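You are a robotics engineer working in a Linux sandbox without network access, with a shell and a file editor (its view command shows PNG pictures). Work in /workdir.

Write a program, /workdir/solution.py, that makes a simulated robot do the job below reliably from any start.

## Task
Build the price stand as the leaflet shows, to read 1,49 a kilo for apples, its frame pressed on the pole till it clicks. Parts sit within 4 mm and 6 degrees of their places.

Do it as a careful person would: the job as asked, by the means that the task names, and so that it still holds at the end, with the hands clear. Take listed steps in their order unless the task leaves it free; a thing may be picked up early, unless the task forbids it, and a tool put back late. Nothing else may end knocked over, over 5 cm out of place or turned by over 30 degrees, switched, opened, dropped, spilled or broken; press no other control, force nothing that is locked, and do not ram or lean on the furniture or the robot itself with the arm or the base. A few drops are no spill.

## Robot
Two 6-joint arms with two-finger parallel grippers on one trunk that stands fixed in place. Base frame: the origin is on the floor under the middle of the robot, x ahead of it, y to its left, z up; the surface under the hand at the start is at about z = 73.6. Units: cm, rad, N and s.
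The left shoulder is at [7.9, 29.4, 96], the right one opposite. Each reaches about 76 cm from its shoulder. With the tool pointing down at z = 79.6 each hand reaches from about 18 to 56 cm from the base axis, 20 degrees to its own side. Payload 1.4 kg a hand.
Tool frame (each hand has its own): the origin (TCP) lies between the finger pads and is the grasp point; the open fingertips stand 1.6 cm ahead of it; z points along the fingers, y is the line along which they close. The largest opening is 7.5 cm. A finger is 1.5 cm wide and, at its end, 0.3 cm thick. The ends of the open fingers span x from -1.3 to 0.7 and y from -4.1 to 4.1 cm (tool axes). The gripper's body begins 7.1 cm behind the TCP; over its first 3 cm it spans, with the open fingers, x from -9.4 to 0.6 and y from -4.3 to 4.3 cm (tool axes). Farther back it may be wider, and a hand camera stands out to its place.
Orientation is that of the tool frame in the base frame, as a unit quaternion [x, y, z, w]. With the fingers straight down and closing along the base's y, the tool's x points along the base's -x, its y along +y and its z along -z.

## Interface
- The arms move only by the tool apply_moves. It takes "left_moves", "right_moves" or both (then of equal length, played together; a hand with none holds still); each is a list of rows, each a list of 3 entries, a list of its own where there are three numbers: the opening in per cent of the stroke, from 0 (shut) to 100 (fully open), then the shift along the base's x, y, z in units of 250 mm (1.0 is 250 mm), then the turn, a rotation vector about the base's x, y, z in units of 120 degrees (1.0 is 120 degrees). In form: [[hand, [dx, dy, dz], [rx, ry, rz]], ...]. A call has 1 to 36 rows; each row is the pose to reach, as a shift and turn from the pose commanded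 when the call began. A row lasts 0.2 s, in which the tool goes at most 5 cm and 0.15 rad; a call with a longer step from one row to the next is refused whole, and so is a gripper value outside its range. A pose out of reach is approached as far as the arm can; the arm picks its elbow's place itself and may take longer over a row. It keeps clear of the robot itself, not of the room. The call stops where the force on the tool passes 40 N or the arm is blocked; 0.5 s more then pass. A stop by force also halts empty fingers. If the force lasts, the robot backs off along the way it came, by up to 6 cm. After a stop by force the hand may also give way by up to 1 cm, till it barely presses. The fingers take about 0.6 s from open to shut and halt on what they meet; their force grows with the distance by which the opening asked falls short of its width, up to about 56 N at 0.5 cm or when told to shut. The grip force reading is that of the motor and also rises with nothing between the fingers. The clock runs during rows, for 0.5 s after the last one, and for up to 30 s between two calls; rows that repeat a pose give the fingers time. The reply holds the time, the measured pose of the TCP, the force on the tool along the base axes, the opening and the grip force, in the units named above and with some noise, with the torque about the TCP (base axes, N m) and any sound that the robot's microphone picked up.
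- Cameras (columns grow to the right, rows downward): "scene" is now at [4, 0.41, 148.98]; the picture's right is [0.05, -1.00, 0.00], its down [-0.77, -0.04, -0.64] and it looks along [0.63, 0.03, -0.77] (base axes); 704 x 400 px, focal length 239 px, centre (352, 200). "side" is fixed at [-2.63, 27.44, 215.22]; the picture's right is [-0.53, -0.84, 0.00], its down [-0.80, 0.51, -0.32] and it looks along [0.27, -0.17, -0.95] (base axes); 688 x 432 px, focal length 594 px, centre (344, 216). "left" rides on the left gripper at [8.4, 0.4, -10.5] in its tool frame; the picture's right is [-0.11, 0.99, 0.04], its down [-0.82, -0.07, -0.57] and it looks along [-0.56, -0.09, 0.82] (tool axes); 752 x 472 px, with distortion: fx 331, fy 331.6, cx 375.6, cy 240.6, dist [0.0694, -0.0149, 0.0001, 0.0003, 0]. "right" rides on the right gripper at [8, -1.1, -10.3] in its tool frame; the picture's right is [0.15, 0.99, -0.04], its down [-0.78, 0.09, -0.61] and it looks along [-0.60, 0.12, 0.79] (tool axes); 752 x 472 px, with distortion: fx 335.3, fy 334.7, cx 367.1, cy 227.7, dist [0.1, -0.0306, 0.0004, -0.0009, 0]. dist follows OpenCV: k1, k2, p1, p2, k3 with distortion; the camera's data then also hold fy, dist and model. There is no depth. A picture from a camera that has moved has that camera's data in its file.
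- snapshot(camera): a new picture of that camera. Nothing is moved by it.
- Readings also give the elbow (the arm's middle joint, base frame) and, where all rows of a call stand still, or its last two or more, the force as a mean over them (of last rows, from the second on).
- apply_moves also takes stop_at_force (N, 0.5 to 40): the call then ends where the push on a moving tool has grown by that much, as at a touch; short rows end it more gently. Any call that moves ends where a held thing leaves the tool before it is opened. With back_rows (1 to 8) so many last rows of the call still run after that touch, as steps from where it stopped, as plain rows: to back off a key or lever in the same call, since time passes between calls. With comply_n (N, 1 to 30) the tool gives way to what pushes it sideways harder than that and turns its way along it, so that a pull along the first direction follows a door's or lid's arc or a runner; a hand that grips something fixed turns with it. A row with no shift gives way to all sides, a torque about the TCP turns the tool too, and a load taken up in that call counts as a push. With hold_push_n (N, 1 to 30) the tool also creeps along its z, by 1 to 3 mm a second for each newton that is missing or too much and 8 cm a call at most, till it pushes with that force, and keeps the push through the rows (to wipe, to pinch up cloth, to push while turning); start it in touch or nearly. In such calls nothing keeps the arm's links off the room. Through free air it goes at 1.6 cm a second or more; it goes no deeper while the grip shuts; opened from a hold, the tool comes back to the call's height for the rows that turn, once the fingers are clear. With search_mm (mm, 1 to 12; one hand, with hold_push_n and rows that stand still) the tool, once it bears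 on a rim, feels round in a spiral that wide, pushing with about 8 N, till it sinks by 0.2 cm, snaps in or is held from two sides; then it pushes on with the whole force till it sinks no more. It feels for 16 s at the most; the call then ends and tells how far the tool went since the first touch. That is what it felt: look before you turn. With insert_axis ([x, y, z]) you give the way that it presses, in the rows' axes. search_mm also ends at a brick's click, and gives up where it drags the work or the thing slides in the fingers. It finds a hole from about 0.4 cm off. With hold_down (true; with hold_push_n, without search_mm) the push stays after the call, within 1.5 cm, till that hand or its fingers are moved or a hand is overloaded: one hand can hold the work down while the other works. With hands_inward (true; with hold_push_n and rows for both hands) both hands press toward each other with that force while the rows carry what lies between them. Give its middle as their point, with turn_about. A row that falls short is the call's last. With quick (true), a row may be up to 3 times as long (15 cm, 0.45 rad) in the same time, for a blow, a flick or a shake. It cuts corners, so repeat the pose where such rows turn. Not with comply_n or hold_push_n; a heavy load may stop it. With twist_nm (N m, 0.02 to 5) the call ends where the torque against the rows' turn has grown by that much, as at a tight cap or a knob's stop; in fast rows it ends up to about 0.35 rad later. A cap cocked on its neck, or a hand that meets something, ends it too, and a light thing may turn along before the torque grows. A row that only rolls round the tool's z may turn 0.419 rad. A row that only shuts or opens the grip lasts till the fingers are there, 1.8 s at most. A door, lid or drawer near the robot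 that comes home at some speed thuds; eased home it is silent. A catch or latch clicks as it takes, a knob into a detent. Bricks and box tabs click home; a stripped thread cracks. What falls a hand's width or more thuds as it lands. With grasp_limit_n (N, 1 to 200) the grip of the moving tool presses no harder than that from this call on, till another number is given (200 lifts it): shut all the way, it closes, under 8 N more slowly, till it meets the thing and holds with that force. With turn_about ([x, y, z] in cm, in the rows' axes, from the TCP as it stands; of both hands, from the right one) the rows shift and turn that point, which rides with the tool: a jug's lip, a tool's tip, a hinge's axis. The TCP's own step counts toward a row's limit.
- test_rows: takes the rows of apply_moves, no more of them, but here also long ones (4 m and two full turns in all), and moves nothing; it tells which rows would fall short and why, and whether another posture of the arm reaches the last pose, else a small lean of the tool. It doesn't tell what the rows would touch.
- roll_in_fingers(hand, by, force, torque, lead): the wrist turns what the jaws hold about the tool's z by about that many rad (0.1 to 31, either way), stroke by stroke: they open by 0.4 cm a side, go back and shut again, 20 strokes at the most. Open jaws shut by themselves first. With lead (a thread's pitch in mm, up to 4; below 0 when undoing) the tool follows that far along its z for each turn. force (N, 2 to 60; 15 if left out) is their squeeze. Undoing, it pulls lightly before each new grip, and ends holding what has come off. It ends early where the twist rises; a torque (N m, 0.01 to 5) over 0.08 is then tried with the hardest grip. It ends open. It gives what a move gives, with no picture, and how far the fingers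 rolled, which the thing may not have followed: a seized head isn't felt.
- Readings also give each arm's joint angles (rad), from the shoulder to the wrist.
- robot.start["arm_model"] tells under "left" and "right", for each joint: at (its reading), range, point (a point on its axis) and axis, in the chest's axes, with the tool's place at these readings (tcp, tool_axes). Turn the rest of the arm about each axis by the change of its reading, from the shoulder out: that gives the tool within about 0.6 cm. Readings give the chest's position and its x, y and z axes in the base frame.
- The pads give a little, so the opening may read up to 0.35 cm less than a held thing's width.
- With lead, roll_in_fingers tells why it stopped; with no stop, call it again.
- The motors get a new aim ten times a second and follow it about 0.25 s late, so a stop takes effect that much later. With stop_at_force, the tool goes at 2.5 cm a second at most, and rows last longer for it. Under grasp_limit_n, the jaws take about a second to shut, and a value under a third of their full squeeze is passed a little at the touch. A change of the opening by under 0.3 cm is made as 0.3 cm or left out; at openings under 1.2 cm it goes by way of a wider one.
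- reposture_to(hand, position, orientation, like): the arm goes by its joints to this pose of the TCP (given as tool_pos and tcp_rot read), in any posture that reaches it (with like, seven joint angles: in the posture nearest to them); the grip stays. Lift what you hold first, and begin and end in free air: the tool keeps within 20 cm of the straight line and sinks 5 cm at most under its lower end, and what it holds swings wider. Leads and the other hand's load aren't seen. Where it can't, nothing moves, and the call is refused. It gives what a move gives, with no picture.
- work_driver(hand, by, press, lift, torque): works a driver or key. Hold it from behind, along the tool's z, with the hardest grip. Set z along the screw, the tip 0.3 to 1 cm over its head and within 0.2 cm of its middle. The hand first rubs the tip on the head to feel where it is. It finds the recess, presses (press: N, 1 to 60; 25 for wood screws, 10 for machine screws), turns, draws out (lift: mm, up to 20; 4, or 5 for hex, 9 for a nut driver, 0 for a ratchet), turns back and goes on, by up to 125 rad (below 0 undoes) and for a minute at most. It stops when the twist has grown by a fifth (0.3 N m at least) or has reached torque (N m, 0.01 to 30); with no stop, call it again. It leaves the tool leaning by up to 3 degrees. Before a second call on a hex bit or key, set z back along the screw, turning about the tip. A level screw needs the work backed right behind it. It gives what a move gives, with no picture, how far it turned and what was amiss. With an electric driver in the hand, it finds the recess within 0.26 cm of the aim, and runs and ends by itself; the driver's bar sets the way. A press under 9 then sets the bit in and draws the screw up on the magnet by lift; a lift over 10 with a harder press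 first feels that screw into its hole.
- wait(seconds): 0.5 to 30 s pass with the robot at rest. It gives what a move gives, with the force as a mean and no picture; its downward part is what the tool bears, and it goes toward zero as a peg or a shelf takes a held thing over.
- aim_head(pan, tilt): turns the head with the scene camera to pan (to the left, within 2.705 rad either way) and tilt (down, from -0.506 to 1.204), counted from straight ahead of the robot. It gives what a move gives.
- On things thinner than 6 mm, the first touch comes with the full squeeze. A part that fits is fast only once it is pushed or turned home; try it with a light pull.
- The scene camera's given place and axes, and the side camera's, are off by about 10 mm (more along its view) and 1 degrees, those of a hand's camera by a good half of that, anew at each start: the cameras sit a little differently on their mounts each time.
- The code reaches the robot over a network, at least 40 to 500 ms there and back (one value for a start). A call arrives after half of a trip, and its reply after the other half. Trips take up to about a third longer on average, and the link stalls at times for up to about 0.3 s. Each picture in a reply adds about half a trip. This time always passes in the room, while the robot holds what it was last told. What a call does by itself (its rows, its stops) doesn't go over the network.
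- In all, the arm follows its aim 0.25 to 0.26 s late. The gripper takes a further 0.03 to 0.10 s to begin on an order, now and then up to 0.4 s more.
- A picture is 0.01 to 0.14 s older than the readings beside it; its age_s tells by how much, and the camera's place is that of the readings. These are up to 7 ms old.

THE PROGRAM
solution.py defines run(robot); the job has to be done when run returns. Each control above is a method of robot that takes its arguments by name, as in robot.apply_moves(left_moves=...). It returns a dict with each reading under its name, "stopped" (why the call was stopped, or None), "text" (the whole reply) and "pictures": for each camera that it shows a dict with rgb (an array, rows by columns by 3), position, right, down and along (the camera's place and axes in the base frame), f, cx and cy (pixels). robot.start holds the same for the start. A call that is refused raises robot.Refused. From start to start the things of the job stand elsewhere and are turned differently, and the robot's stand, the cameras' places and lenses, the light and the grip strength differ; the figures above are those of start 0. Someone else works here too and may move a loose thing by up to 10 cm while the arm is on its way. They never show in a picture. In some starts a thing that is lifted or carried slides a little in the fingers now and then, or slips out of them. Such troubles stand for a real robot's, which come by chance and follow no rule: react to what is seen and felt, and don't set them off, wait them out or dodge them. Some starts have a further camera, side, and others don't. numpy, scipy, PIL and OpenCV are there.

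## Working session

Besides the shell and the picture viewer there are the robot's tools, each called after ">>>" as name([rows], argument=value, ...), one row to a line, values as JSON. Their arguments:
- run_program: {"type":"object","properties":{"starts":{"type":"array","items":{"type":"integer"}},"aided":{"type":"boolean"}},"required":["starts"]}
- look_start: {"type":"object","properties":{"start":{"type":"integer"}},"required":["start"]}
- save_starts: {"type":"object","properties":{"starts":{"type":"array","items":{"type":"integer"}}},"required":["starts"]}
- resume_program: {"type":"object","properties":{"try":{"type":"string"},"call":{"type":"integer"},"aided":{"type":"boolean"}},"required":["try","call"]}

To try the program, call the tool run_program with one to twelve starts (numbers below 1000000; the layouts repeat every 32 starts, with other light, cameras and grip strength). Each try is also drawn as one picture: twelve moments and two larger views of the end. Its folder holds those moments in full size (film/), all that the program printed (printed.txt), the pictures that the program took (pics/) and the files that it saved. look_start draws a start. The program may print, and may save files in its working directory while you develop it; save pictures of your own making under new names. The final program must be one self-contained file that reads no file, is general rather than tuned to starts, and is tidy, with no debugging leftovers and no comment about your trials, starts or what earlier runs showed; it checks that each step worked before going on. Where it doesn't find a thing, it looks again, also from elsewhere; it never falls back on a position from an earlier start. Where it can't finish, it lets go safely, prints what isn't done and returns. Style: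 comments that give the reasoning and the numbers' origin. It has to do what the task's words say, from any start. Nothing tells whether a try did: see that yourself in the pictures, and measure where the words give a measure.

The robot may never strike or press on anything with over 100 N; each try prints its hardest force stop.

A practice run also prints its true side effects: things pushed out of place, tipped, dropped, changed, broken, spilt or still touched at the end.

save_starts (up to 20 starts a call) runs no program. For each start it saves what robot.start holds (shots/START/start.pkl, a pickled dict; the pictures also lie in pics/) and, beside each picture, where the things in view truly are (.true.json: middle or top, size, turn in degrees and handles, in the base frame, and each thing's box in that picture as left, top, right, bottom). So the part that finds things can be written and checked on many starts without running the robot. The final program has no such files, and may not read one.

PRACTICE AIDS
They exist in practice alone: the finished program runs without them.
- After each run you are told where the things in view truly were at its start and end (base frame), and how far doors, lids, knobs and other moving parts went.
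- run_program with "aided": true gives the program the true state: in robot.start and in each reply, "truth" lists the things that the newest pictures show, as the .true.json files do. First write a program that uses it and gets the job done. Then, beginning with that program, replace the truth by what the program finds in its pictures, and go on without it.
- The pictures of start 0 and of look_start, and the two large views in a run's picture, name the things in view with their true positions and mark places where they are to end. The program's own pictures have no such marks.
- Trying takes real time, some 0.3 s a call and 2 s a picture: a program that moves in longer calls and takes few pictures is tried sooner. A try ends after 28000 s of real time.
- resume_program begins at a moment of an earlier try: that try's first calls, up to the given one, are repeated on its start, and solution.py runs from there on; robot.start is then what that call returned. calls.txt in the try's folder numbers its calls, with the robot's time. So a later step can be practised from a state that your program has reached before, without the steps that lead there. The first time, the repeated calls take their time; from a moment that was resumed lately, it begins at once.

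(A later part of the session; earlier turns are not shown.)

```bash
cd /workdir; cat src/d_world.py src/e_rig.py
```

```text
# ---------------------------------------------------------------- the things
# Boxes (x0, x1, y0, y1, z0, z1, rounding), measured by fitting them to close
# pictures. All parts share one scale, which is found at each start. A part's
# origin is the middle of its bottom; its front looks along -y.

def block(x, y, z0, z1, rounding=0.03, at=(0, 0)):
    return [[at[0] - x, at[0] + x, at[1] - y, at[1] + y, z0, z1, rounding]]


def ring(outer, inner, z0, z1, at=(0, 0)):
    (X, Y), (x, y) = outer, inner
    return [b for s in (-1, 1) for b in block((X - x) / 2, Y, z0, z1, at=(at[0] + s * (X + x) / 2, at[1]))
            + block(x, (Y - y) / 2, z0, z1, at=(at[0], at[1] + s * (Y + y) / 2))]


def frame_boxes():
    """Socket, floor, back wall, middle wall, front lip, then the posts."""
    boxes = [[-9.45, 9.45, *b] for b in ([-1.08, 1.1, 2, 2.75], [0.65, 0.94, 2.75, 7.4],
                                         [-0.26, 0.16, 2.75, 6.63], [-1.08, -0.77, 2.75, 3.3])]
    for x in (-4.6, 0, 4.6):
        boxes += [[x - 0.245, x + 0.245, -0.77, -0.26, 2.75, 5.82], [x - 0.55, x + 0.55, -1.08, -0.77, 3.3, 5.82]]
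    for s in (-1, 1):
        boxes += [[*sorted([s * 9.45, s * inner]), *b] for inner, b in (
            (9.05, [0.16, 0.65, 2.75, 7.4]), (9.0, [-0.77, -0.26, 2.75, 5.82]), (8.65, [-1.08, -0.77, 3.3, 5.82]))]
    return ring((1.09, 1.09), (0.535, 0.535), 0, 2) + [b + [0.04] for b in boxes]


SLOTS = [(x, y) for y in (-4, 4) for x in (-7.2, 0, 7.2)]
POLE_HOLDER, CARD_HOLDER, PEG = (11.3, 0), (-3, 4.25), (-3, -3.57)
PLATES = ("foot", "board", "rack")
BOXES = {
    "foot": block(6.5, 6.5, 0, 0.8, 0.37) + ring((1.297, 1.297), (0.735, 0.735), 0.8, 3.19),
    "pole": block(0.7, 0.7, 0, 7, 0.05) + block(0.5, 0.5, 7, 8.6, 0.1),
    "frame": frame_boxes(),
    "tile": block(2, 0.2, 0, 5.8),
    "card": block(9, 0.2, 0, 12.5),
    "board": block(13.5, 6, 0, 1, 0.17) + ring((9.75, 0.78), (9.25, 0.3), 1, 3.35, CARD_HOLDER)
    + ring((1.6, 1.6), (0.85, 0.85), 1, 3, POLE_HOLDER) + block(0.5, 0.5, 1, 2.6, at=PEG),
    "rack": block(10.5, 6, 0, 1, 0.18) + [b for at in SLOTS for b in ring((2.65, 0.77), (2.18, 0.32), 1, 2.8, at)],
    "leaflet": block(21, 0.2, 0, 28) + [[-20.1, 20.1, -0.25, 0, z - 0.05, z + 0.05, 0] for z in (0.9, 12.9, 25)]
    + [[x - 0.05, x + 0.05, -0.25, 0, 0.9, 25, 0] for x in np.linspace(-20.1, 20.1, 5)],     # its printed lines
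}
# Fewer and fuller boxes, for keeping clear.
HULLS = {
    **BOXES,
    "foot": BOXES["foot"][:1] + block(1.3, 1.3, 0.8, 3.2),
    "frame": block(1.09, 1.09, 0, 2) + block(9.45, 1.09, 2, 5.82) + block(9.45, 0.6, 5.82, 7.4, at=(0, 0.34)),
    "board": BOXES["board"][:1] + BOXES["board"][-1:] + block(9.75, 0.78, 1, 3.35, at=CARD_HOLDER)
    + block(1.6, 1.6, 1, 3, at=POLE_HOLDER),
    "rack": BOXES["rack"][:1] + [b for at in SLOTS for b in block(2.65, 0.77, 1, 2.8, at=at)],
    "leaflet": block(21.5, 7, 0, 28.5, at=(0, 6.3)),
}
# The robot's own platform, the mast of its head and the feet of its arms.
TRUNK = [[-12, 16.7, -45, 45, 60, 89.5], [-9, 3, -5, 5, 89, 160], [2, 10, 26, 34, 89, 97], [2, 10, -34, -26, 89, 97]]


class Joint:
    """Where a part belongs: its seat on its parent, that deep under the rim.

    The fits have half a millimetre of play, less than the arms can hit. So a part
    finds the opening by touch, on a `way` of x, y, height over the rim, share of
    the tilt about its corner, and yaw. The way overshoots by some millimetres,
    which the soft arm takes up."""

    def __init__(self, parent, seat, depth, way, corner=0, tilt=(0, 0)):
        self.parent, self.seat, self.depth = parent, seat, depth
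        self.way, self.corner, self.tilt = way, vec(corner, 0, 0), vec(*tilt, 0)

    def poses(self, scale):
        """The way as poses in the seat's axes."""
        return [shift(x, y, z + self.depth * scale) @ turn(share * self.tilt + yaw * UP, scale * self.corner)
                for x, y, z, share, yaw in self.way]


def pocket(x):
    """A tile comes tilted and off to one side, slides down along the middle wall
    till its low corner is in, is drawn sideways against the post and set upright."""
    return Joint("frame", (x, -0.515, 2.75), 3.07, corner=-2, tilt=(0.04, -0.2), way=[
        (0.75, -0.3, 1.3, 1, -0.04), (0.75, -0.3, -0.15, 1, -0.04), (0.75, 0.6, -0.25, 1, -0.04),
        (0.6, 0.6, -0.65, 1, -0.04), (-0.7, 0.6, -0.7, 1, -0.04), (-0.7, 0.6, -0.65, 0.65, 0.04),
        (-0.4, 0.4, -1.2, 0, 0.02), (0, 0.1, -1.6, 0, 0)])


# A square peg rubs round on the rim, ever wider and harder, till it drops in.
SPIRAL = [(0, 0, 0.6, 0, 0), (0, 0, -0.25, 0, 0),
          *[(r * np.cos(15 * np.pi * r), r * np.sin(15 * np.pi * r), -0.1 - r, 0, 0) for r in np.linspace(0.2, 0.6, 19)],
          (0, 0, -0.7, 0, 0), (0, 0, -1.2, 0, 0)]
# In the leaflet's order.
JOINTS = {
    "foot": Joint("table", (0, 0, 0), 0, [(0, 0, 1.5, 0, 0)]),
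    "pole": Joint("foot", (0, 0, 0.8), 2.39, SPIRAL),
    "frame": Joint("pole", (0, 0, 7), 1.6, SPIRAL),
    "tile one": pocket(-6.9), "tile four": pocket(-2.3), "tile nine": pocket(2.3), "tile kilo": pocket(6.9),
    # The card comes up against the tiles' backs, then slides down along the back wall.
    "card": Joint("frame", (0, 0.405, 2.75), 4.65, corner=9, tilt=(0, 0.085), way=[
        (-0.8, 0.15, 1.8, 1, 0), (-0.8, 0.15, -0.2, 1, 0), (-0.8, -0.8, -0.3, 1, 0), (-0.8, -0.8, -0.9, 1, 0),
        (-0.8, 0.6, -0.95, 1, 0), (-0.8, 0.6, -1.4, 1, 0), (0.7, 0.5, -1.45, 1, 0), (0.5, 0.7, -1.7, 0, -0.02),
        (-0.4, 0.7, -1.9, 0, 0.02), (0, 0.2, -2.5, 0, 0)]),
}


def kind_of(name):
    return name.split()[0]


class World:
    """Where the things are believed to be, and the room that they leave."""

    def __init__(self, scale, table, poses=(), rests=()):
        self.scale, self.table = scale, table
        self.shapes = {kind: Shape(boxes, self.size(kind)) for kind, boxes in BOXES.items()}
        self.poses = dict(poses)
        self.rests = dict(rests)    # name: (what it rests on, how loosely, its seat there if it has one)

    def size(self, name):
        return 1 if name == "leaflet" else self.scale

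    def shape(self, name):
        return self.shapes[kind_of(name)]

    def at(self, x, y, z):
        """A shift given in the parts' nominal measures."""
        return shift(x * self.scale, y * self.scale, z * self.scale)

    def level(self, M):
        """The nearest pose that stands flat on the table."""
        return shift(*M[:2, 3], self.table) @ rz(yaw_of(M))

    def hull(self, name):
        return np.array(HULLS[kind_of(name)])[:, :6] * self.size(name)

    def middle(self, name):
        return apply(self.poses[name], self.shape(name).middle)

    def over(self, name, points):
        """Which of the points are over a thing's plate."""
        return np.all(abs(apply(inv(self.poses[name]), points)[..., :2]) < self.hull(name)[0, [1, 3]], axis=-1)

    def ground(self, points):
        """The height of the table, or of the plate, under each point."""
        return self.table + sum(self.over(n, points) * self.hull(n)[0, 5] for n in PLATES if n in self.poses)

    def move(self, name, M):
        """Puts a thing elsewhere, with all that rests on it."""
        for other, (parent, _, _) in self.rests.items():
            if parent == name and other in self.poses:
                self.move(other, M @ inv(self.poses[name]) @ self.poses[other])
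        self.poses[name] = M

    def update(self, poses):
        for name in sorted(poses, key=lambda n: -len(self.family(n))):
            self.move(name, poses[name])

    def settle(self, name, M):
        """Notes a thing as resting loosely where it was found."""
        self.move(name, M)
        if name in PLATES or name == "leaflet":
            self.rests[name] = ("table", ON_TABLE if name in PLATES else LYING, None)
            return
        plate = next((n for n in PLATES if n in self.poses and self.over(n, self.middle(name))), "table")
        self.rests[name] = (plate, STANDING if M[2, 2] > 0.9 else LYING, None)

    def family(self, name):
        """A thing and all that rests on it."""
        return [name] + [n for other, rest in self.rests.items() if rest[0] == name for n in self.family(other)]

    def company(self, name):
        """All that rests, directly or not, on the same thing as this one."""
        parent = self.rests[name][0]
        return self.company(parent) if parent in self.poses else self.family(name)

    def balls(self, name, M=np.eye(4), radius=0.2):
        """Small balls along the edges of a thing's hull."""
        points = []
        for box in self.hull(name):
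            lo, hi = box[0::2] + radius, np.maximum(box[1::2] - radius, box[0::2] + radius)
            axes = [np.linspace(a, b, int(np.ceil((b - a) / 2.5 - 0.1)) + 1) for a, b in zip(lo, hi)]
            points += list(np.transpose(grid(*axes)))
        return placed(M, np.c_[points, np.full(len(points), radius)])

    def room(self, balls, without=(), only=None, table=True):
        """The least gap between the balls and the things, for each set of balls."""
        names = [n for n in only or self.poses if n not in without]
        boxes = [(self.poses[n], box) for n in names for box in self.hull(n)]
        gap = np.full(balls.shape[:-1], 9.0)
        if only is None:
            boxes += [(np.eye(4), np.array(box)) for box in TRUNK]
            if table:
                gap = np.minimum(gap, balls[..., 2] - balls[..., 3] - self.table)
        points, radii, gap = balls[..., :3].reshape(-1, 3), balls[..., 3].ravel(), gap.ravel()
        for M, box in boxes:
            beyond = np.abs(apply(inv(M @ shift(*(box[0::2] + box[1::2]) / 2)), points)) - (box[1::2] - box[0::2]) / 2
            outside = np.maximum(beyond, 0)
            gap = np.minimum(gap, np.sqrt(np.einsum("ij,ij->i", outside, outside)) - radii)
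        return gap.reshape(balls.shape[:-1]).min(-1)


def gap_between(a, b):
    """The least gap between two sets of balls."""
    squares = (np.sum(a[..., :3] ** 2, -1)[..., :, None] + np.sum(b[..., :3] ** 2, -1)[..., None, :]
               - 2 * a[..., :3] @ np.swapaxes(b[..., :3], -1, -2))
    return (np.sqrt(np.maximum(squares, 0)) - a[..., :, None, 3] - b[..., None, :, 3]).min((-1, -2))


def arm_gap(a, b):
    """The room between two arms' balls. The robot itself halts when links or
    hand bodies come within 4 cm of each other."""
    return np.minimum(gap_between(a, b), gap_between(a[..., :16, :], b[..., :16, :]) - 3.5)


def find_route(start, goal, room, rng):
    """Corners of a way in joint space on which `room` stays at 2 cm, or near the
    ends at what it is there. Corners are drawn round the two ends and between
    them, mostly with the shoulder drawn back, which lifts the hand."""
    reach = vec(40, 40, 35, 25, 20, 12)     # cm that a rad of each joint moves the hand
    ends = np.minimum(room(np.array([start, goal])) - 0.25, 2)

    def length(a, b):
        return norm((b - a) * reach, axis=-1)

    def free(a, b):
        for step in (12, 1.5):
            path = np.linspace(a, b, int(length(a, b) / step) + 3)[1:-1]
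            need = np.minimum(ends[0] + 0.1 * length(start, path), ends[1] + 0.1 * length(path, goal))
            if np.any(room(path) < np.minimum(need, 2)):
                return False
        return True

    if free(start, goal):
        return [goal]
    middles = start + rng.choice([0, 0, 0.25, 0.5, 0.75, 1, 1], (1000, 1)) * (goal - start)
    spread = rng.uniform(0.2, 1.6, (1000, 1)) * (rng.normal(size=(1000, 6)) * [0.25, 0.2, 0.3, 0.3, 0.25, 0.3]
                                                 - [0, 0.3, 0, 0, 0, 0])
    corners = np.clip(middles + spread, LOWEST + 0.1, HIGHEST - 0.1)
    corners = corners[room(corners) > 2.5]
    trees = [[start]], [[goal]]
    for corner in sorted(corners, key=lambda q: length(start, q) + length(q, goal))[::2]:
        ways = []
        for tree in trees:
            nearest = sorted(tree[1:], key=lambda way: length(way[-1], corner) + 10 * len(way))[:1]
            way = next((way + [corner] for way in tree[:1] + nearest if free(way[-1], corner)), None)
            if way:
                tree.append(way)
                ways.append(way)
        if len(ways) == 2:
            return ways[0][1:] + ways[1][-2::-1]
    return None
# ------------------------------------------------------- moving and looking
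# How loosely a thing rests: standard deviations of three shifts and three turns.

ON_TABLE = (0.4, 0.4, 0.03, 0.003, 0.003, 0.03)
STANDING = (0.15, 0.15, 0.02, 0.04, 0.02, 0.04)
LYING = (0.4, 0.4, 0.4, 0.05, 0.05, 0.05)
# Between the pads, in the tool's axes: a part can only slide and turn along them.
GRIPPED = (0.3, 0.04, 0.3, 0.012, 0.06, 0.012)
HEAD_READING = vec(1, 1, 1.5, 0.02, 0.02, 0.02)
TABLE = 73.9    # the nominal height; the robot may stand 1 cm higher or lower
# Shares of matching edge points. A right fit gives 0.6 to 0.9, clutter about 0.2,
# and a fit that has slipped by one edge up to 0.45.
SURE, FOUND = 0.62, 0.48
# The finger's outline that faces the hand camera: x, thickness behind the pad, z.
FINGER_LINE = np.array([[0.92, 1.99, -5.08], [0.76, 0.62, -1.4], [0.55, 0.26, 1.53], [0.55, 0, 1.53],
                        [-0.53, 0, 1.57], [-1.8, 0, 0.15], [-4.14, 0, -3.5]])
HAND_CORNERS = np.transpose(grid([-9.4, 0.8], [-6.2, 6.2], [-10, -6.6]))
# Swung outward, the arms hide nothing of the table from the head.
PARKED = {"left": vec(0.85, 0, 1.6, 1.2, 0, 0), "right": vec(-0.85, 0, 1.6, 1.2, 0, 0)}


class Rig:
    """Both arms, the cameras and what they have found out about the things."""

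    def __init__(self, robot):
        self.robot = robot
        self.left, self.right = self.arms = Arm(robot, "left"), Arm(robot, "right")
        self.left.other, self.right.other = self.right, self.left
        self.rng = np.random.default_rng(0)
        self.world = World(1.0, TABLE)
        self.daring = 0     # how much of the spare in the arms' balls is given up
        self.head, self.head_error = None, np.eye(4)    # its camera as read, and the true one in those axes

    def holder(self, name):
        return next((arm for arm in self.arms if arm.held == name), None)

    def place(self, name):
        """A thing's pose; a held one goes with its hand."""
        for arm in self.arms:
            if arm.held:
                self.world.move(arm.held, arm.tool @ arm.in_hand)
        return self.world.poses.get(name)

    def room(self, arm, q, width=None, without=(), alone=False):
        """The least gap round the arm at these joint angles, with what it holds
        or else with an empty hand of that width. `alone` leaves the other arm out."""
        self.place(None)
        if width is None:
            # A heavy part sways and sags, so it gets a millimetre more for each newton.
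            load = self.world.balls(arm.held, arm.in_hand) + [0, 0, 0, 0.15 * arm.load] if arm.held else ()
            balls, without = arm.balls(q, max(arm.width, arm.opening), load), (arm.held, *without)
        else:
            balls = arm.balls(q, width)
        balls[..., :14, 3] -= self.daring
        gap = self.world.room(balls, without)
        gap = np.minimum(gap, gap_between(balls[..., :2, :], balls[..., 9:, :]) + 1)
        if not alone:
            other = arm.other
            gap = np.minimum(gap, arm_gap(balls, other.balls(other.q, other.width)))
        return gap

    def strain(self, arm, tools, widths, without=(), alone=True):
        """The cost of each tool pose: it grows as slack and room run out."""
        q, slack = arm.joints(tools)
        cost, near = np.full(slack.shape, np.inf), slack > 0
        if near.any():
            room = self.room(arm, q[near], np.broadcast_to(widths, slack.shape)[near], without, alone)
            cost[near] = np.where(room > 0.1, 2 / (0.5 + slack[near]) + 0.4 / np.maximum(room, 0.1), np.inf)
        return cost

    def go(self, arm, goal):
        """Takes an arm to these joint angles on a free way."""
        route = find_route(arm.q, goal, lambda q: self.room(arm, q), self.rng)
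        if route is None:
            raise Trouble(f"no free way for the {arm.side} arm")
        arm.travel(route)

    def reach(self, arm, tool):
        """Takes a tool to a pose on a free way."""
        goal, slack = arm.joints(tool)
        if slack < -0.8:
            raise Trouble(f"the {arm.side} hand can't reach that far")
        self.go(arm, goal)

    def park(self, arm):
        if np.abs(arm.q - PARKED[arm.side]).max() > 0.2:
            self.go(arm, PARKED[arm.side])

    def hiders(self, arm, own):
        """The arm's parts as (shape, pose, margin), for its own camera or another."""
        fingers = [Solid(piece * [1, s, 1]) for piece in finger_corners(arm.width) for s in (1, -1)]
        parts = [(finger, arm.tool, 0.07 if own else 0.25) for finger in fingers] + [(Solid(HAND_CORNERS), arm.tool, 0.2)]
        return parts if own else parts + [(Balls(arm.balls(arm.q, arm.width)[:16]), np.eye(4), 0.3)]

    def face(self, arm, points, merit, distances, without=(), busy=None):
        """Takes the hand's camera to where it sees the points, if it can. `merit`
        rates the directions from the points to the camera. The other arm is left
        room to go on to the joint angles `busy`."""
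        middle, other = np.mean(points, axis=0), arm.other
        azimuth, elevation, distance = grid(np.arange(24) * np.pi / 12, rad([8, 20, 32, 45, 60, 75]), distances)
        eyes = shift(*middle) @ rz(azimuth) @ ry(-elevation) @ shift(distance, 0, 0) @ ry(-np.pi / 2)
        # The fingers fill one half of the picture, so aim 17 degrees off its middle.
        tools = eyes[:, None] @ rz(np.arange(12) * np.pi / 6) @ rx(-0.29) @ inv(arm.mount)
        q, slack = arm.joints(tools)
        self.place(None)
        hiders = self.hiders(other, False) + [
            (self.world.shape(n), M, 0) for n, M in self.world.poses.items() if n not in without]
        score = np.full(slack.shape, -np.inf)
        for i in np.flatnonzero(slack.max(1) > 1):
            eye = eyes[i, :3, 3]
            hidden = np.any([s.hides(apply(inv(M), eye), apply(inv(M), points), m) for s, M, m in hiders], axis=0)
            score[i] = merit(unit(eye - middle)) - 2 * hidden.mean() - 0.01 * distance[i]
        x, y, z = np.moveaxis(apply(inv(tools @ arm.mount), points), -1, 0)
        score -= 2 * np.mean((abs(x) > z) | (y < -0.62 * z) | (y > 0.05 * z), axis=-1)    # out of the free half
        score = np.where(slack > 1, score - 0.05 * norm(q - arm.q, axis=-1), -np.inf).ravel()
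        q = q.reshape(-1, 6)[np.argsort(-score)[:np.isfinite(score).sum()]]
        q = q[arm_gap(arm.balls(q, arm.width), other.balls(other.q if busy is None else busy, STROKE)) > 3]
        for goal in q[self.room(arm, q) > 3][:12:2] if len(q) else ():
            route = find_route(arm.q, goal, lambda q: self.room(arm, q), self.rng)
            if route:
                arm.travel(route)
                return True
        return False

    def calibrate(self, arm):
        """The camera's given place in the hand is about 0.5 cm off. Its own
        fingers show the true one, which is what grasping needs. Of two pictures
        with different backgrounds, the one that matches better is taken."""
        line, results = FINGER_LINE + [0, arm.width / 2, 0], []
        for view in (View(self.robot.start["pictures"][arm.side]), arm.snapshot()):
            fit = Fit()
            fit.add_view("camera", view, arm.given_mount)
            fit.tie("base", "camera", (0.4, 0.4, 0.7, 0.01, 0.01, 0.01))
            fit.add_body("fingers", Outline([line, line * [1, -1, 1]]), np.eye(4), on="base")
            best_of(fit, [{"camera": shift(x, y, z) @ arm.given_mount} for z in (-1.2, 0, 1.2)
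                          for x, y in ((0, 0), (0.5, 0), (-0.5, 0), (0, 0.5), (0, -0.5))], (16, 8, 4, 2))
            results.append((fit.quality()[0], fit.poses["camera"]))
        quality, arm.mount = max(results, key=lambda result: result[0])
        self.note("calibrated", [r[0] for r in results], twist(inv(results[0][1]) @ results[1][1]))
        if quality < FOUND:
            raise Trouble(f"the {arm.side} camera doesn't show its fingers")

    def scene(self, names, views, without=(), margin=0.3):
        """A fit of the cameras and the named things, tied as they rest. The other
        things only hide."""
        world, fit = self.world, Fit()
        self.place(None)
        fit.views = views
        if "scene" in views:
            fit.poses["scene"] = self.head @ self.head_error
            fit.tie("base", "scene", HEAD_READING, self.head)
        for arm in self.arms:
            fit.poses[arm.side] = arm.camera
            fit.tie("base", arm.side, arm.doubt * READING, at=inv(arm.mount))
            for own, seen_by in ((True, arm), (False, arm.other)):
                for shape, M, spare in self.hiders(arm, own):
                    fit.add_block(shape, M, spare, arm.side, [seen_by.side])
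        for name, M in world.poses.items():
            if name in names:
                fit.add_body(name, world.shape(name), M)
            elif name not in without:
                fit.add_block(world.shape(name), M, margin)
        for name in names:
            parent, sigma, seat = world.rests[name]
            arm = next((arm for arm in self.arms if arm.side == parent), None)
            if arm:
                fit.tie(parent, name, GRIPPED, inv(arm.mount) @ arm.squared(), at=inv(arm.in_hand))
            elif parent in names:
                fit.tie(parent, name, sigma, seat)
            else:
                fit.tie("base", name, sigma, world.level(world.poses[name]) if sigma is ON_TABLE else None)
        return fit

    def locate(self, fit, arms, more):
        """Finds the hands' cameras one after the other, by the resting things in
        their own pictures. A held part is left out of the onlooker's picture till
        the end, where it tells that part's direction well but not its distance."""
        views, fit.views, bodies = fit.views, {}, dict(fit.bodies)
        marks = [name for name in bodies if not self.holder(name)]
        for name in set(bodies) - set(marks):
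            fit.add_body(name, self.world.shape(name), fit.poses[name], views=[self.holder(name).side])

        def moved(changes):
            return [{n: change @ fit.poses[n] for n in (v, arm.held) if n in fit.poses} for change in changes]

        for arm in sorted(arms, key=lambda arm: bool(arm.held)):
            v, doubt = arm.side, arm.doubt + more
            fit.views[v] = views[v]
            if marks:
                found = [fit.poses[v]] + search(fit, v, marks, doubt, self.rng, int(2 + 5 * doubt))
                best_of(fit, moved(found @ inv(fit.poses[v])), (7, 4, 3), marks, v)
        fit.bodies = bodies
        if arm.held in bodies and len(arms) == 2 and doubt > 0.5:
            middle, eye = apply(fit.poses[arm.held], self.world.shape(arm.held).middle), fit.poses[arm.other.side]
            seen = [apply(eye @ inv(M), middle) for M in search(fit, arm.other.side, [arm.held], doubt, self.rng, 1)]
            best_of(fit, moved(shift(*spot - middle + depth * unit(spot - eye[:3, 3]))
                               for spot in [middle] + seen for depth in np.linspace(-1.8, 1.8, 7)), (6, 3), bodies)

    def look(self, arms, names, focus=()):
        """Fits new pictures from these hands and learns from them where the
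        tools and the named things are. Those in focus may have slid a little.
        Each of them has to match, and so has each picture as a whole; if that
        isn't sure, the search is made again more widely."""
        views, results = {arm.side: arm.snapshot() for arm in arms}, []
        for more in (0, 0.8):
            fit = self.scene(names, views)
            self.locate(fit, arms, more)
            fit.solve((5, 3, 2))
            for name in focus:
                best_of(fit, [{}] + [{name: M} for M in self.alternatives(fit, name, 3, 1 + more)], (3, 2), [name])
            shares = [fit.quality(name) for name in focus] + [fit.quality(view=v) for v in views]
            results.append((min([share for share, count in shares if count > 10], default=0), fit))
            if results[-1][0] > SURE:
                break
        share, fit = max(results, key=lambda result: result[0])
        self.last, self.shares = fit, [round(float(r[0]), 2) for r in results]
        if share < FOUND:
            raise Trouble(f"the {' and the '.join(focus or names)} can't be seen where expected")
        for arm in self.arms:
            arm.error = inv(forward(arm.side, arm.q)) @ fit.poses[arm.side] @ inv(arm.mount)
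            if arm in arms and (len(arms) == 2 or names != [arm.held]):
                arm.checked = forward(arm.side, arm.q)
            if arm.held in names:
                arm.in_hand = inv(arm.tool) @ fit.poses[arm.held]
        self.world.update({name: fit.poses[name] for name in names})

    def alternatives(self, fit, name, count, spread=1):
        """Other likely poses of a thing within the play of its rest. Thin parts
        have pairs of close edges, between which a local fit can slip."""
        _, _, _, weight = next(tie for tie in fit.ties if tie[1] == name)
        steps = self.rng.normal(size=(1500, 6)) * self.rng.uniform(0.3, 2.5 * spread, (1500, 1)) @ np.linalg.inv(weight).T
        poses = fit.poses[name] @ pose(Rotation.from_rotvec(steps[:, 3:]).as_matrix(), steps[:, :3])
        corners = self.world.balls(name)[:, :3]
        chosen = [fit.poses[name]]
        for M in poses[np.argsort(-fit.rate(name, poses))[:60]]:
            if len(chosen) <= count and norm(apply(np.array(chosen), corners) - apply(M, corners), axis=2).max(1).min() > 0.3:
                chosen.append(M)
        return chosen[1:]
```

```bash
cd /workdir; cat src/f_survey.py
```

```text
# ------------------------------------------------------------ finding things

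def ramp(x, a, b):
    return np.clip((x - a) / (b - a), 0, 1)


def tints(view, camera, table):
    """Soft masks of the things' colours. They are judged by log ratios against
    the table's own colour, which cancels the light's and the camera's cast."""
    x, y = grid(range(22, 60, 2), range(-44, 45, 2))
    local = apply(inv(camera), np.c_[x, y, np.full(len(x), table)])
    pixels = view.project(local[local[:, 2] > 1])
    colours = np.array(sorted(view.sample(view.rgb, pixels[None, view.usable(pixels)])[0].astype(float), key=sum))
    # Things and fingers cover up to half of these points, and all are darker.
    top = np.median(colours[int(0.6 * len(colours)):], axis=0)
    r, g, b = np.log((cv2.GaussianBlur(view.rgb, (0, 0), 0.8) + 4.0) / (top + 4)).astype(np.float32).transpose(2, 0, 1)
    light, neutral = (r + g + b) / 3, ramp(np.maximum(abs(r - g), g - b), 0.25, 0.12)
    return {"dark": neutral * ramp(light, -0.35, -0.6), "pale": neutral * ramp(light, -0.9, -0.6),
            "grey": neutral * ramp(b - r, 0.04, 0.11) * ramp(light, -0.7, -0.45),
            "wood": ramp(r - b, 0.1, 0.22) * ramp(r - g, -0.1, 0), "yellow": ramp(r - b, 0.55, 0.85),
            "green": ramp(g - r, 0.08, 0.2) * ramp(g - b, -0.1, 0), "red": r - g, "light": light,
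            "print": ramp(cv2.GaussianBlur(neutral * abs(light - cv2.GaussianBlur(light, (0, 0), 3)), (0, 0), 5), 0.02, 0.08)}


# What a thing shows from afar: one or two rectangles as tint, middle and half sides.
PATCHES = {
    "foot": [("dark", (0, 0, 0.8), (6.5, 6.5, 0))],
    "board": [("wood", (0, 0, 1), (13.5, 6, 0)), ("green", (*CARD_HOLDER, 8), (9, 0, 4))],
    "rack": [("wood", (0, 0, 1), (10.5, 6, 0)), *[("yellow", (*slot, 4.9), (2, 0, 1.9)) for slot in SLOTS]],
    "leaflet": [("print", (0, 0, 14), (21, 0, 14))],
    "frame": [("grey", (0, 0, 4.7), (9.45, 0, 2.7)), ("grey", (0, 0, 1), (1, 0, 1))],
    "pole": [("dark", (0, 0, 7.8), (0.5, 0, 0.8)), ("pale", (0, 0, 4.5), (0.7, 0, 2.5))],
    "tile": [("yellow", (0, 0, 2.9), (2, 0, 2.9))],
    "card": [("green", (0, 0, 6.25), (9, 0, 6.25))],
}
# How it can rest: its turn about x in degrees, and the height of its origin.
STANCES = {"foot": [(0, 0)], "board": [(0, 0)], "rack": [(0, 0)], "leaflet": [(-19, 0)], "frame": [(90, 1.3), (-90, 1.3)],
           "pole": [(0, 0), (90, 0.7)], "tile": [(0, 0), (90, 0.2)], "card": [(0, 0), (90, 0.2)]}
# Where to look first for the parts that have a holder.
HOLDERS = {"card": ("board", CARD_HOLDER), "pole": ("board", POLE_HOLDER),
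           **{f"tile {k + 1}": ("rack", slot) for k, slot in enumerate(SLOTS)}}
# Into how many equal turns about z its shape falls.
SYMMETRY = {"foot": 4, "pole": 4, "rack": 2, "tile": 2, "card": 2}
# The tiles' red figures as far as they show above the rack, in cells of 2.5 by 3 mm.
FIGURES = dict(zip(("one", "four", "nine", "kilo", "six", "seven"), np.reshape([c == "#" for c in "".join("""
    .......... .......... .......... .......... .......... ..........
    ...##..... ...#####.. ...####... ....##.... ..######.. .########.
    .####..... ...#####.. ..######.. ...###.... ..#######. .########.
    .####..... ...#####.. .###..###. ...###.... .###..###. .....####.
    ..###..... ..######.. .###..###. ....##.... .###...... .....###..
    ..###..... ..##.###.. .###..###. .......... .###...... .....###..
    ..###..... ..##.###.. .###..###. .......... .#######.. ....###...
    ..###..... .###.###.. .########. .......... .########. ....###...
    ..###..... .##..###.. ..#######. ..#....... .###..###. ...####...
    ..###..... .##..###.. ......###. ..##.###.. .###..###. ...###....
    ..###..... .########. ......###. ..##.###.. .###..###. ...###....
    ..###..##. .########. .###..###. ..##.#.#.. ..##..##.. ..####....
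    """.split())], (12, 6, 10)).swapaxes(0, 1).reshape(6, -1)))
ANYWHERE = 62, (48, 0)      # radius and middle of the table's part within reach


class Survey(Rig):
    """Finding things by their colours first and then by their edges."""

    def paint(self, fit, v, name):
        """A function that rates poses of a thing by the colours in a view. Where
        known things or the fingers may hide it, the colour counts half."""
        world, view, camera = self.world, fit.views[v], fit.poses[v]
        masks, kind = tints(view, camera, world.table), kind_of(name)
        covered, taken = 1 - view.free, np.zeros_like(view.free)
        corners = [(taken, apply(arm.tool, piece * [1, s, 1])) for arm in self.arms if arm.side == v
                   for piece in finger_corners(arm.width) + [HAND_CORNERS] for s in (1, -1)]
        for other in set(world.poses) - {name}:
            alike = PATCHES[kind_of(other)][0][0] == PATCHES[kind][0][0] or other == "leaflet"
            corners += [(taken if alike else covered, apply(world.poses[other], np.transpose(grid(*box.reshape(3, 2)))))
                        for box in np.array(BOXES[kind_of(other)])[:, :6] * world.size(other)]
        for image, points in corners:
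            cv2.fillConvexPoly(image, cv2.convexHull(view.project(apply(inv(camera), points)).astype(np.int32)), 1)

        def look_up(mask, poses, points):
            pixels = view.project(apply(inv(camera) @ poses, points * world.size(name)))
            x, y = np.moveaxis(np.clip(pixels + 0.5, 0, [view.width - 1, view.height - 1]).astype(int), -1, 0)
            return mask[y, x].mean(-1)

        def rate(poses, middle_only=False):
            scores = []
            for tint, middle, half in PATCHES[kind]:
                plain = masks[tint] * (1 - taken) * view.free
                if middle_only:
                    return look_up(plain, poses, middle + np.transpose(grid(*[np.unique([-h, 0, h]) * 0.6 for h in half])))
                steps = np.transpose(grid(*[np.linspace(-1, 1, 5 if h > 2 or not scores else 3) if h else [0] for h in half]))
                rim = steps[abs(steps).max(1) == 1] * (half + min(0.3 + 0.1 * max(half), 1.3) * np.ones(3))
                scores.append(look_up(np.maximum(plain, 0.5 * (covered | taken)), poses, middle + 0.85 * steps * half)
                              - 0.6 * look_up(plain, poses, middle + rim))
            return 0.6 * scores[0] + 0.4 * np.mean(scores[1:] or scores, axis=0)

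        return rate

    def guesses(self, fit, v, name, around, radius):
        """The likeliest distinct poses of a thing within a radius, by colour."""
        world, kind, rate = self.world, kind_of(name), self.paint(fit, v, name)
        step = 0.4 if kind in ("pole", "tile") else 1
        x, y = grid(*[np.arange(c - radius, c + radius, step) for c in around[:2]])
        spots = shift(x, y, world.table)[(x > 17) & (np.hypot(x - around[0], y - around[1]) < radius)]
        if len(STANCES[kind]) > 1:
            spots[:, 2, 3] = world.ground(spots[:, :3, 3])
        chosen, corners = [], np.transpose(grid(*world.hull(name)[0].reshape(3, 2))) + UP
        for angle, height in STANCES[kind]:
            stance = world.at(0, 0, height) @ rx(rad(angle))
            stance = shift(*-apply(stance, world.size(name) * vec(*PATCHES[kind][0][1]))[:2], 0) @ stance
            share = rate(spots @ rz(-np.pi / 2) @ stance, True)
            likely = spots[np.argsort(-share)[:np.clip(np.sum(share > 0.2), 1, 1500)]]
            yaws = rad(np.arange(0, 360 / (SYMMETRY.get(kind, 1) if angle == 0 else 1), 7.5))
            yaws = yaws[np.sin(yaws) < -0.5] if kind == "leaflet" else yaws     # it is read from the front
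            poses = (likely[:, None] @ rz(yaws) @ stance).reshape(-1, 4, 4)
            score, points = rate(poses), apply(poses, corners)
            for _ in range(6 // len(STANCES[kind])):
                i = np.argmax(score)
                chosen.append(poses[i])
                score[norm(points - points[i], axis=2).max(1) < 4 * step] = 0
        return chosen, rate

    def seek(self, views, v, name, radius, around=None):
        """Looks for a thing by its colour in one of the views and fits its edges in
        all of them. A thing that is found is put into the world."""
        world, kind, found = self.world, kind_of(name), []
        fit = self.scene([], views, without=world.family(name), margin=0.1)
        guesses, rate = self.guesses(fit, v, name, world.middle(name) if around is None else around, radius)
        rates = [rate] + [self.paint(fit, "scene", name) for other in views if v != other == "scene"]
        before = world.poses.get(name)
        for M in guesses + [before] * (before is not None):
            if rate(M[None])[0] < 0.3:
                continue
            twins = M @ rz(2 * np.pi * np.arange(4) / SYMMETRY.get(kind, 1))
            M, fit.ties = twins[np.argmin(apart(twins, rz(-np.pi / 2) if before is None else before)[1])], []
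            fit.add_body(name, world.shape(name), M)
            for rider in world.family(name)[1:]:
                fit.add_body(rider, world.shape(rider), M @ inv(before) @ world.poses[rider], on=name)
            fit.tie("base", name, (1, 1, 0.1, 0.02, 0.02, 0.15) if M[2, 2] > 0.9 else (1, 0.5, 1, 0.07, 0.12, 0.07))
            for camera in views:
                fit.tie("base", camera, READING / 50)
            fit.solve((4, 3, 2))
            M = best_of(fit, [{}] + [{name: other} for other in self.alternatives(fit, name, 2)], (3, 2)).poses[name]
            colour, (edges, count) = np.mean([rate(M[None])[0] for rate in rates]), fit.quality()
            self.note(name, M, colour, edges)
            if colour > 0.3 and edges > 0.2 and colour + edges > 0.8:
                # Edges tell less if few show or if they are seen from afar. And most
                # likely a part is still where it was thought to be.
                trust = (0.7 if v == "scene" else 1.5) * count / (count + 10)
                moved = 0 if before is None or name in PLATES else np.minimum(apart(M, before), 1).sum()
                found.append((colour + trust * edges - 0.12 * moved, M))
        if found:
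            # One view tells the distance poorly, but nothing lies under the table.
            M = max(found, key=lambda hit: hit[0])[1]
            sight, sunk = (fit.poses[v] - M)[:3, 3], world.table - world.balls(name, M, 0)[:, 2].min()
            world.settle(name, shift(*max(sunk - 0.1, 0) * sight / sight[2]) @ M if M[2, 2] < 0.9 else M)
        return bool(found)

    def note(self, *a):
        pass

    def overview(self, pan=0.1):
        """A picture of the whole table from the head."""
        self.robot.aim_head(pan=pan, tilt=0.95)
        picture = self.robot.snapshot(camera="scene")["pictures"]["scene"]
        self.head = camera_pose(picture)
        return {"scene": View(picture)}

    def merge(self, views, names):
        """Fits things and cameras together. Pictures leave the size and the place
        of the whole open; those follow from where the cameras and the table
        should be."""
        for _ in range(4):
            old, fit = self.world, self.scene(names, views).solve((5, 3, 2))
            read = {"scene": self.head, **{arm.side: forward(arm.side, arm.q) @ arm.mount for arm in self.arms}}
            rows = [vec(0, 0, 1, old.table, TABLE) / 0.6, vec(0, 0, 0, 1, 1) / 0.06]
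            for v in views:
                rows += list(np.c_[np.eye(3), fit.poses[v][:3, 3], read[v][:3, 3]] / (1.5 if v == "scene" else vec([0.8], [0.8], [0.4])))
            *offset, growth = np.linalg.lstsq(np.array(rows)[:, :4], np.array(rows)[:, 4], rcond=None)[0]
            poses = {n: pose(M[:3, :3], growth * M[:3, 3] + offset) for n, M in fit.poses.items()}
            self.world = World(old.scale * growth, growth * old.table + offset[2], old.poses, old.rests)
            self.world.update({name: poses[name] for name in names})
            self.head_error = inv(self.head) @ poses["scene"]
            for arm in self.arms:
                if arm.side in views:
                    arm.error = arm.mount @ inv(read[arm.side]) @ poses[arm.side] @ inv(arm.mount)

    def close_up(self, spot, direction):
        """A picture of a spot by the nearer hand that gets there, from about that
        direction. The plates in view show where its camera truly is."""
        for arm in sorted(self.arms, key=lambda arm: norm(SHOULDER[arm.side] - spot)):
            self.park(arm.other)
            if self.face(arm, spot + 3 * np.r_[np.eye(3), -np.eye(3)[:2]], lambda u: 3 * u @ unit(direction), (20, 25, 30)):
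                with contextlib.suppress(Trouble):
                    self.look([arm], PLATES)
                return {arm.side: arm.view}, arm.side
        raise Trouble("no hand gets to look there")

    def figure(self, views, v, name):
        """Reads a tile or the card and turns its pose the right way round. Gives
        the figure, "apples" or "back", or None where the view is too poor."""
        world, view, camera = self.world, views[v], self.scene([], views).poses[v]
        masks = tints(view, camera, world.table)
        squarely = unit(world.middle(name) - camera[:3, 3]) @ world.poses[name][:3, 1]
        M = world.poses[name] @ rz(np.pi * (squarely < 0))
        ways = [M] + [M @ turn([0, np.pi, 0], world.shape(name).middle)] * int(M[2, 2] < 0.5)     # lying, it has no up

        def sample(tint, way, x, z):
            points = np.stack(np.atleast_2d(x, 0 * x - 0.2, z), axis=-1) * world.scale
            return view.sample(masks[tint] * view.free, view.project(apply(inv(camera) @ way, points)))

        if abs(squarely) < 0.25:
            return None
        if name == "card":
            # The front is green between the apples and the words, the back white.
            green = sample("green", M, *grid(np.arange(-8, 8.5), np.arange(7, 12.1, 0.5))).mean()
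            label = "apples" if green > 0.3 else "back" if green < 0.1 else None
        else:
            z, x = grid(5.15 - 0.3 * np.arange(12), 0.25 * np.arange(-4.5, 5))
            dx, dz = grid(*[np.linspace(-0.3, 0.3, 7)] * 2)
            reds = [sample("red", way, x + dx[:, None], z + dz[:, None]) for way in ways]
            # Print varies by over 0.15, and the right figure correlates by over 0.8.
            # A back only has a small dark mark near its top.
            if np.median(reds[0].std(1)) < 0.08:
                least, spot = 0, grid(np.arange(-1, 1, 0.1), np.arange(3.6, 5.2, 0.1))
                readings = [(np.ptp(sample("light", way, *spot)), "back", k) for k, way in enumerate(ways)]
            else:
                least, readings = 0.72, [(np.corrcoef(cells, red)[0, 1:].max(), label, k)
                                         for k, red in enumerate(reds) for label, cells in FIGURES.items()]
            (second, _, _), (best, label, k) = sorted([(-1, "", 0)] + readings)[-2:]
            if best < max(least, second + 0.1) or sample("yellow", M, x, z).mean() < 0.85:
                return None
            M = ways[k]
        world.poses[name] = M @ rz(np.pi * (label == "back"))
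        return label

    def read_tiles(self, views, v):
        """Names the tiles after their figures. One that is turned away is looked
        at from behind, unless it is the only one left."""
        world = self.world
        labels = {name: None for name in world.poses if kind_of(name) == "tile"}
        for attempt in range(6):
            for name in labels:
                if labels[name] not in FIGURES:
                    labels[name] = self.figure(views, v, name) or labels[name]
            twice = {label for label in FIGURES if list(labels.values()).count(label) > 1}
            labels = {name: None if label in twice else label for name, label in labels.items()}
            unread = sorted((name for name in labels if labels[name] not in FIGURES), key=lambda n: world.middle(n)[0])
            left = set(FIGURES) - set(labels.values())
            if len(left) == len(unread) == 1 and labels[unread[0]]:
                labels[unread.pop()] = left.pop()
            if not unread or not any("tile " + label in JOINTS for label in left):
                break
            name = unread[attempt % len(unread)]
            views, v = self.close_up(world.middle(name) + 2 * UP, world.poses[name][:3, :3] @ [self.rng.normal(0, 0.2), -1, 0.6])
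            self.seek(views, v, name, 3)
        for name, label in labels.items():
            if label in FIGURES:
                world.poses["tile " + label], world.rests["tile " + label] = world.poses.pop(name), world.rests.pop(name)
        for name in set(JOINTS) - set(world.poses) - {"frame"}:
            raise Trouble(f"the {name} can't be told from the others")

    def find(self, name, spot):
        """Looks for a part round a spot with the hands, from a new side each time.
        A tile is only taken for the right one by its figure, unless it lies on it."""
        world, direction = self.world, vec(-0.7, 0, 1)
        for attempt in range(1, 6):
            views, v = self.close_up(spot, direction)
            direction = apply(rz(2.0 * attempt), [-0.7, 0, 1])
            if not self.seek(views, v, name, 16, spot):
                continue
            if kind_of(name) not in ("tile", "card") or name not in JOINTS:
                return
            label, M = self.figure(views, v, name), world.poses[name]
            if f"tile {label}" == name or label == "apples" or label == "back" and (name == "card" or M[2, 2] < 0.5):
                return
            if label in FIGURES:
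                world.settle("tile " + label, M)
            elif attempt % 2:
                spot, direction = world.middle(name), M[:3, :3] @ [0, -1, 0.6] if M[2, 2] > 0.5 else direction + 2 * UP
        raise Trouble(f"the {name} can't be found")

    def survey(self, attempt):
        """Finds everything: roughly from the head, then closely with both hands."""
        self.world, self.head_error = World(1.0, TABLE), np.eye(4)
        for arm in self.arms:
            arm.error, arm.checked = np.eye(4), None
            self.park(arm)
            self.calibrate(arm)
        views = self.overview(0.1 + 0.25 * attempt * (-1) ** attempt)
        self.find_plates(views)
        for name in ("leaflet", "frame"):
            self.seek(views, "scene", name, *ANYWHERE)
        eyes = dict(zip(sorted(("board", "rack"), key=lambda n: -self.world.middle(n)[1]), self.arms))
        for plate, arm in eyes.items():
            M = self.world.poses[plate]
            front = unit(UP - M[:3, 1] * np.sign(M[0, 1]))
            if not self.face(arm, apply(M, np.transpose(grid([-7, 7], [-4, 4], [4.5]))), lambda u: 3 * u @ front,
                             (29, 33), self.world.poses):
                raise Trouble(f"no hand gets to look at the {plate}")
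            self.look([arm], [plate], [plate])
            views[arm.side] = arm.view
        self.find_parts(views, eyes)

    def find_plates(self, views):
        """Finds the foot, the board and the rack in the head's picture. The foot's
        plain outline gives the things' size first. The parts are put into their
        holders, as a first guess."""
        for name in PLATES:
            if not self.seek(views, "scene", name, *ANYWHERE):
                raise Trouble(f"the {name} can't be found")
            if name == "foot":
                self.merge(views, [name])
            for part, (plate, spot) in HOLDERS.items():
                if plate == name:
                    self.world.settle(part, self.world.poses[plate] @ self.world.at(*spot, 1))
            self.seek(views, "scene", name, 5)
        self.merge(views, list(self.world.poses))

    def find_parts(self, views, eyes):
        """Finds the parts in the head's picture and in those of the hand that looks
        at their plate, and tells their fronts from their backs."""
        others, head = [name for name in ("leaflet", "frame") if name in self.world.poses], self.head @ self.head_error
        self.merge(views, PLATES)
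        for name in others:
            self.world.move(name, self.head @ self.head_error @ inv(head) @ self.world.poses[name])
            self.seek(views, "scene", name, 6)
        for name, (plate, _) in HOLDERS.items():
            if not any(self.seek(views, eyes[plate].side, name, radius) for radius in (3.5 if plate == "rack" else 7, 16)):
                self.find(name, self.world.middle(name))
        if not self.figure(views, eyes["board"].side, "card"):
            self.find("card", self.world.middle("card"))
        self.read_tiles(views, eyes["rack"].side)
        if "frame" not in others:       # only the card can hide it from the head
            self.find("frame", self.world.middle("card") + [10, 0, 0])
```

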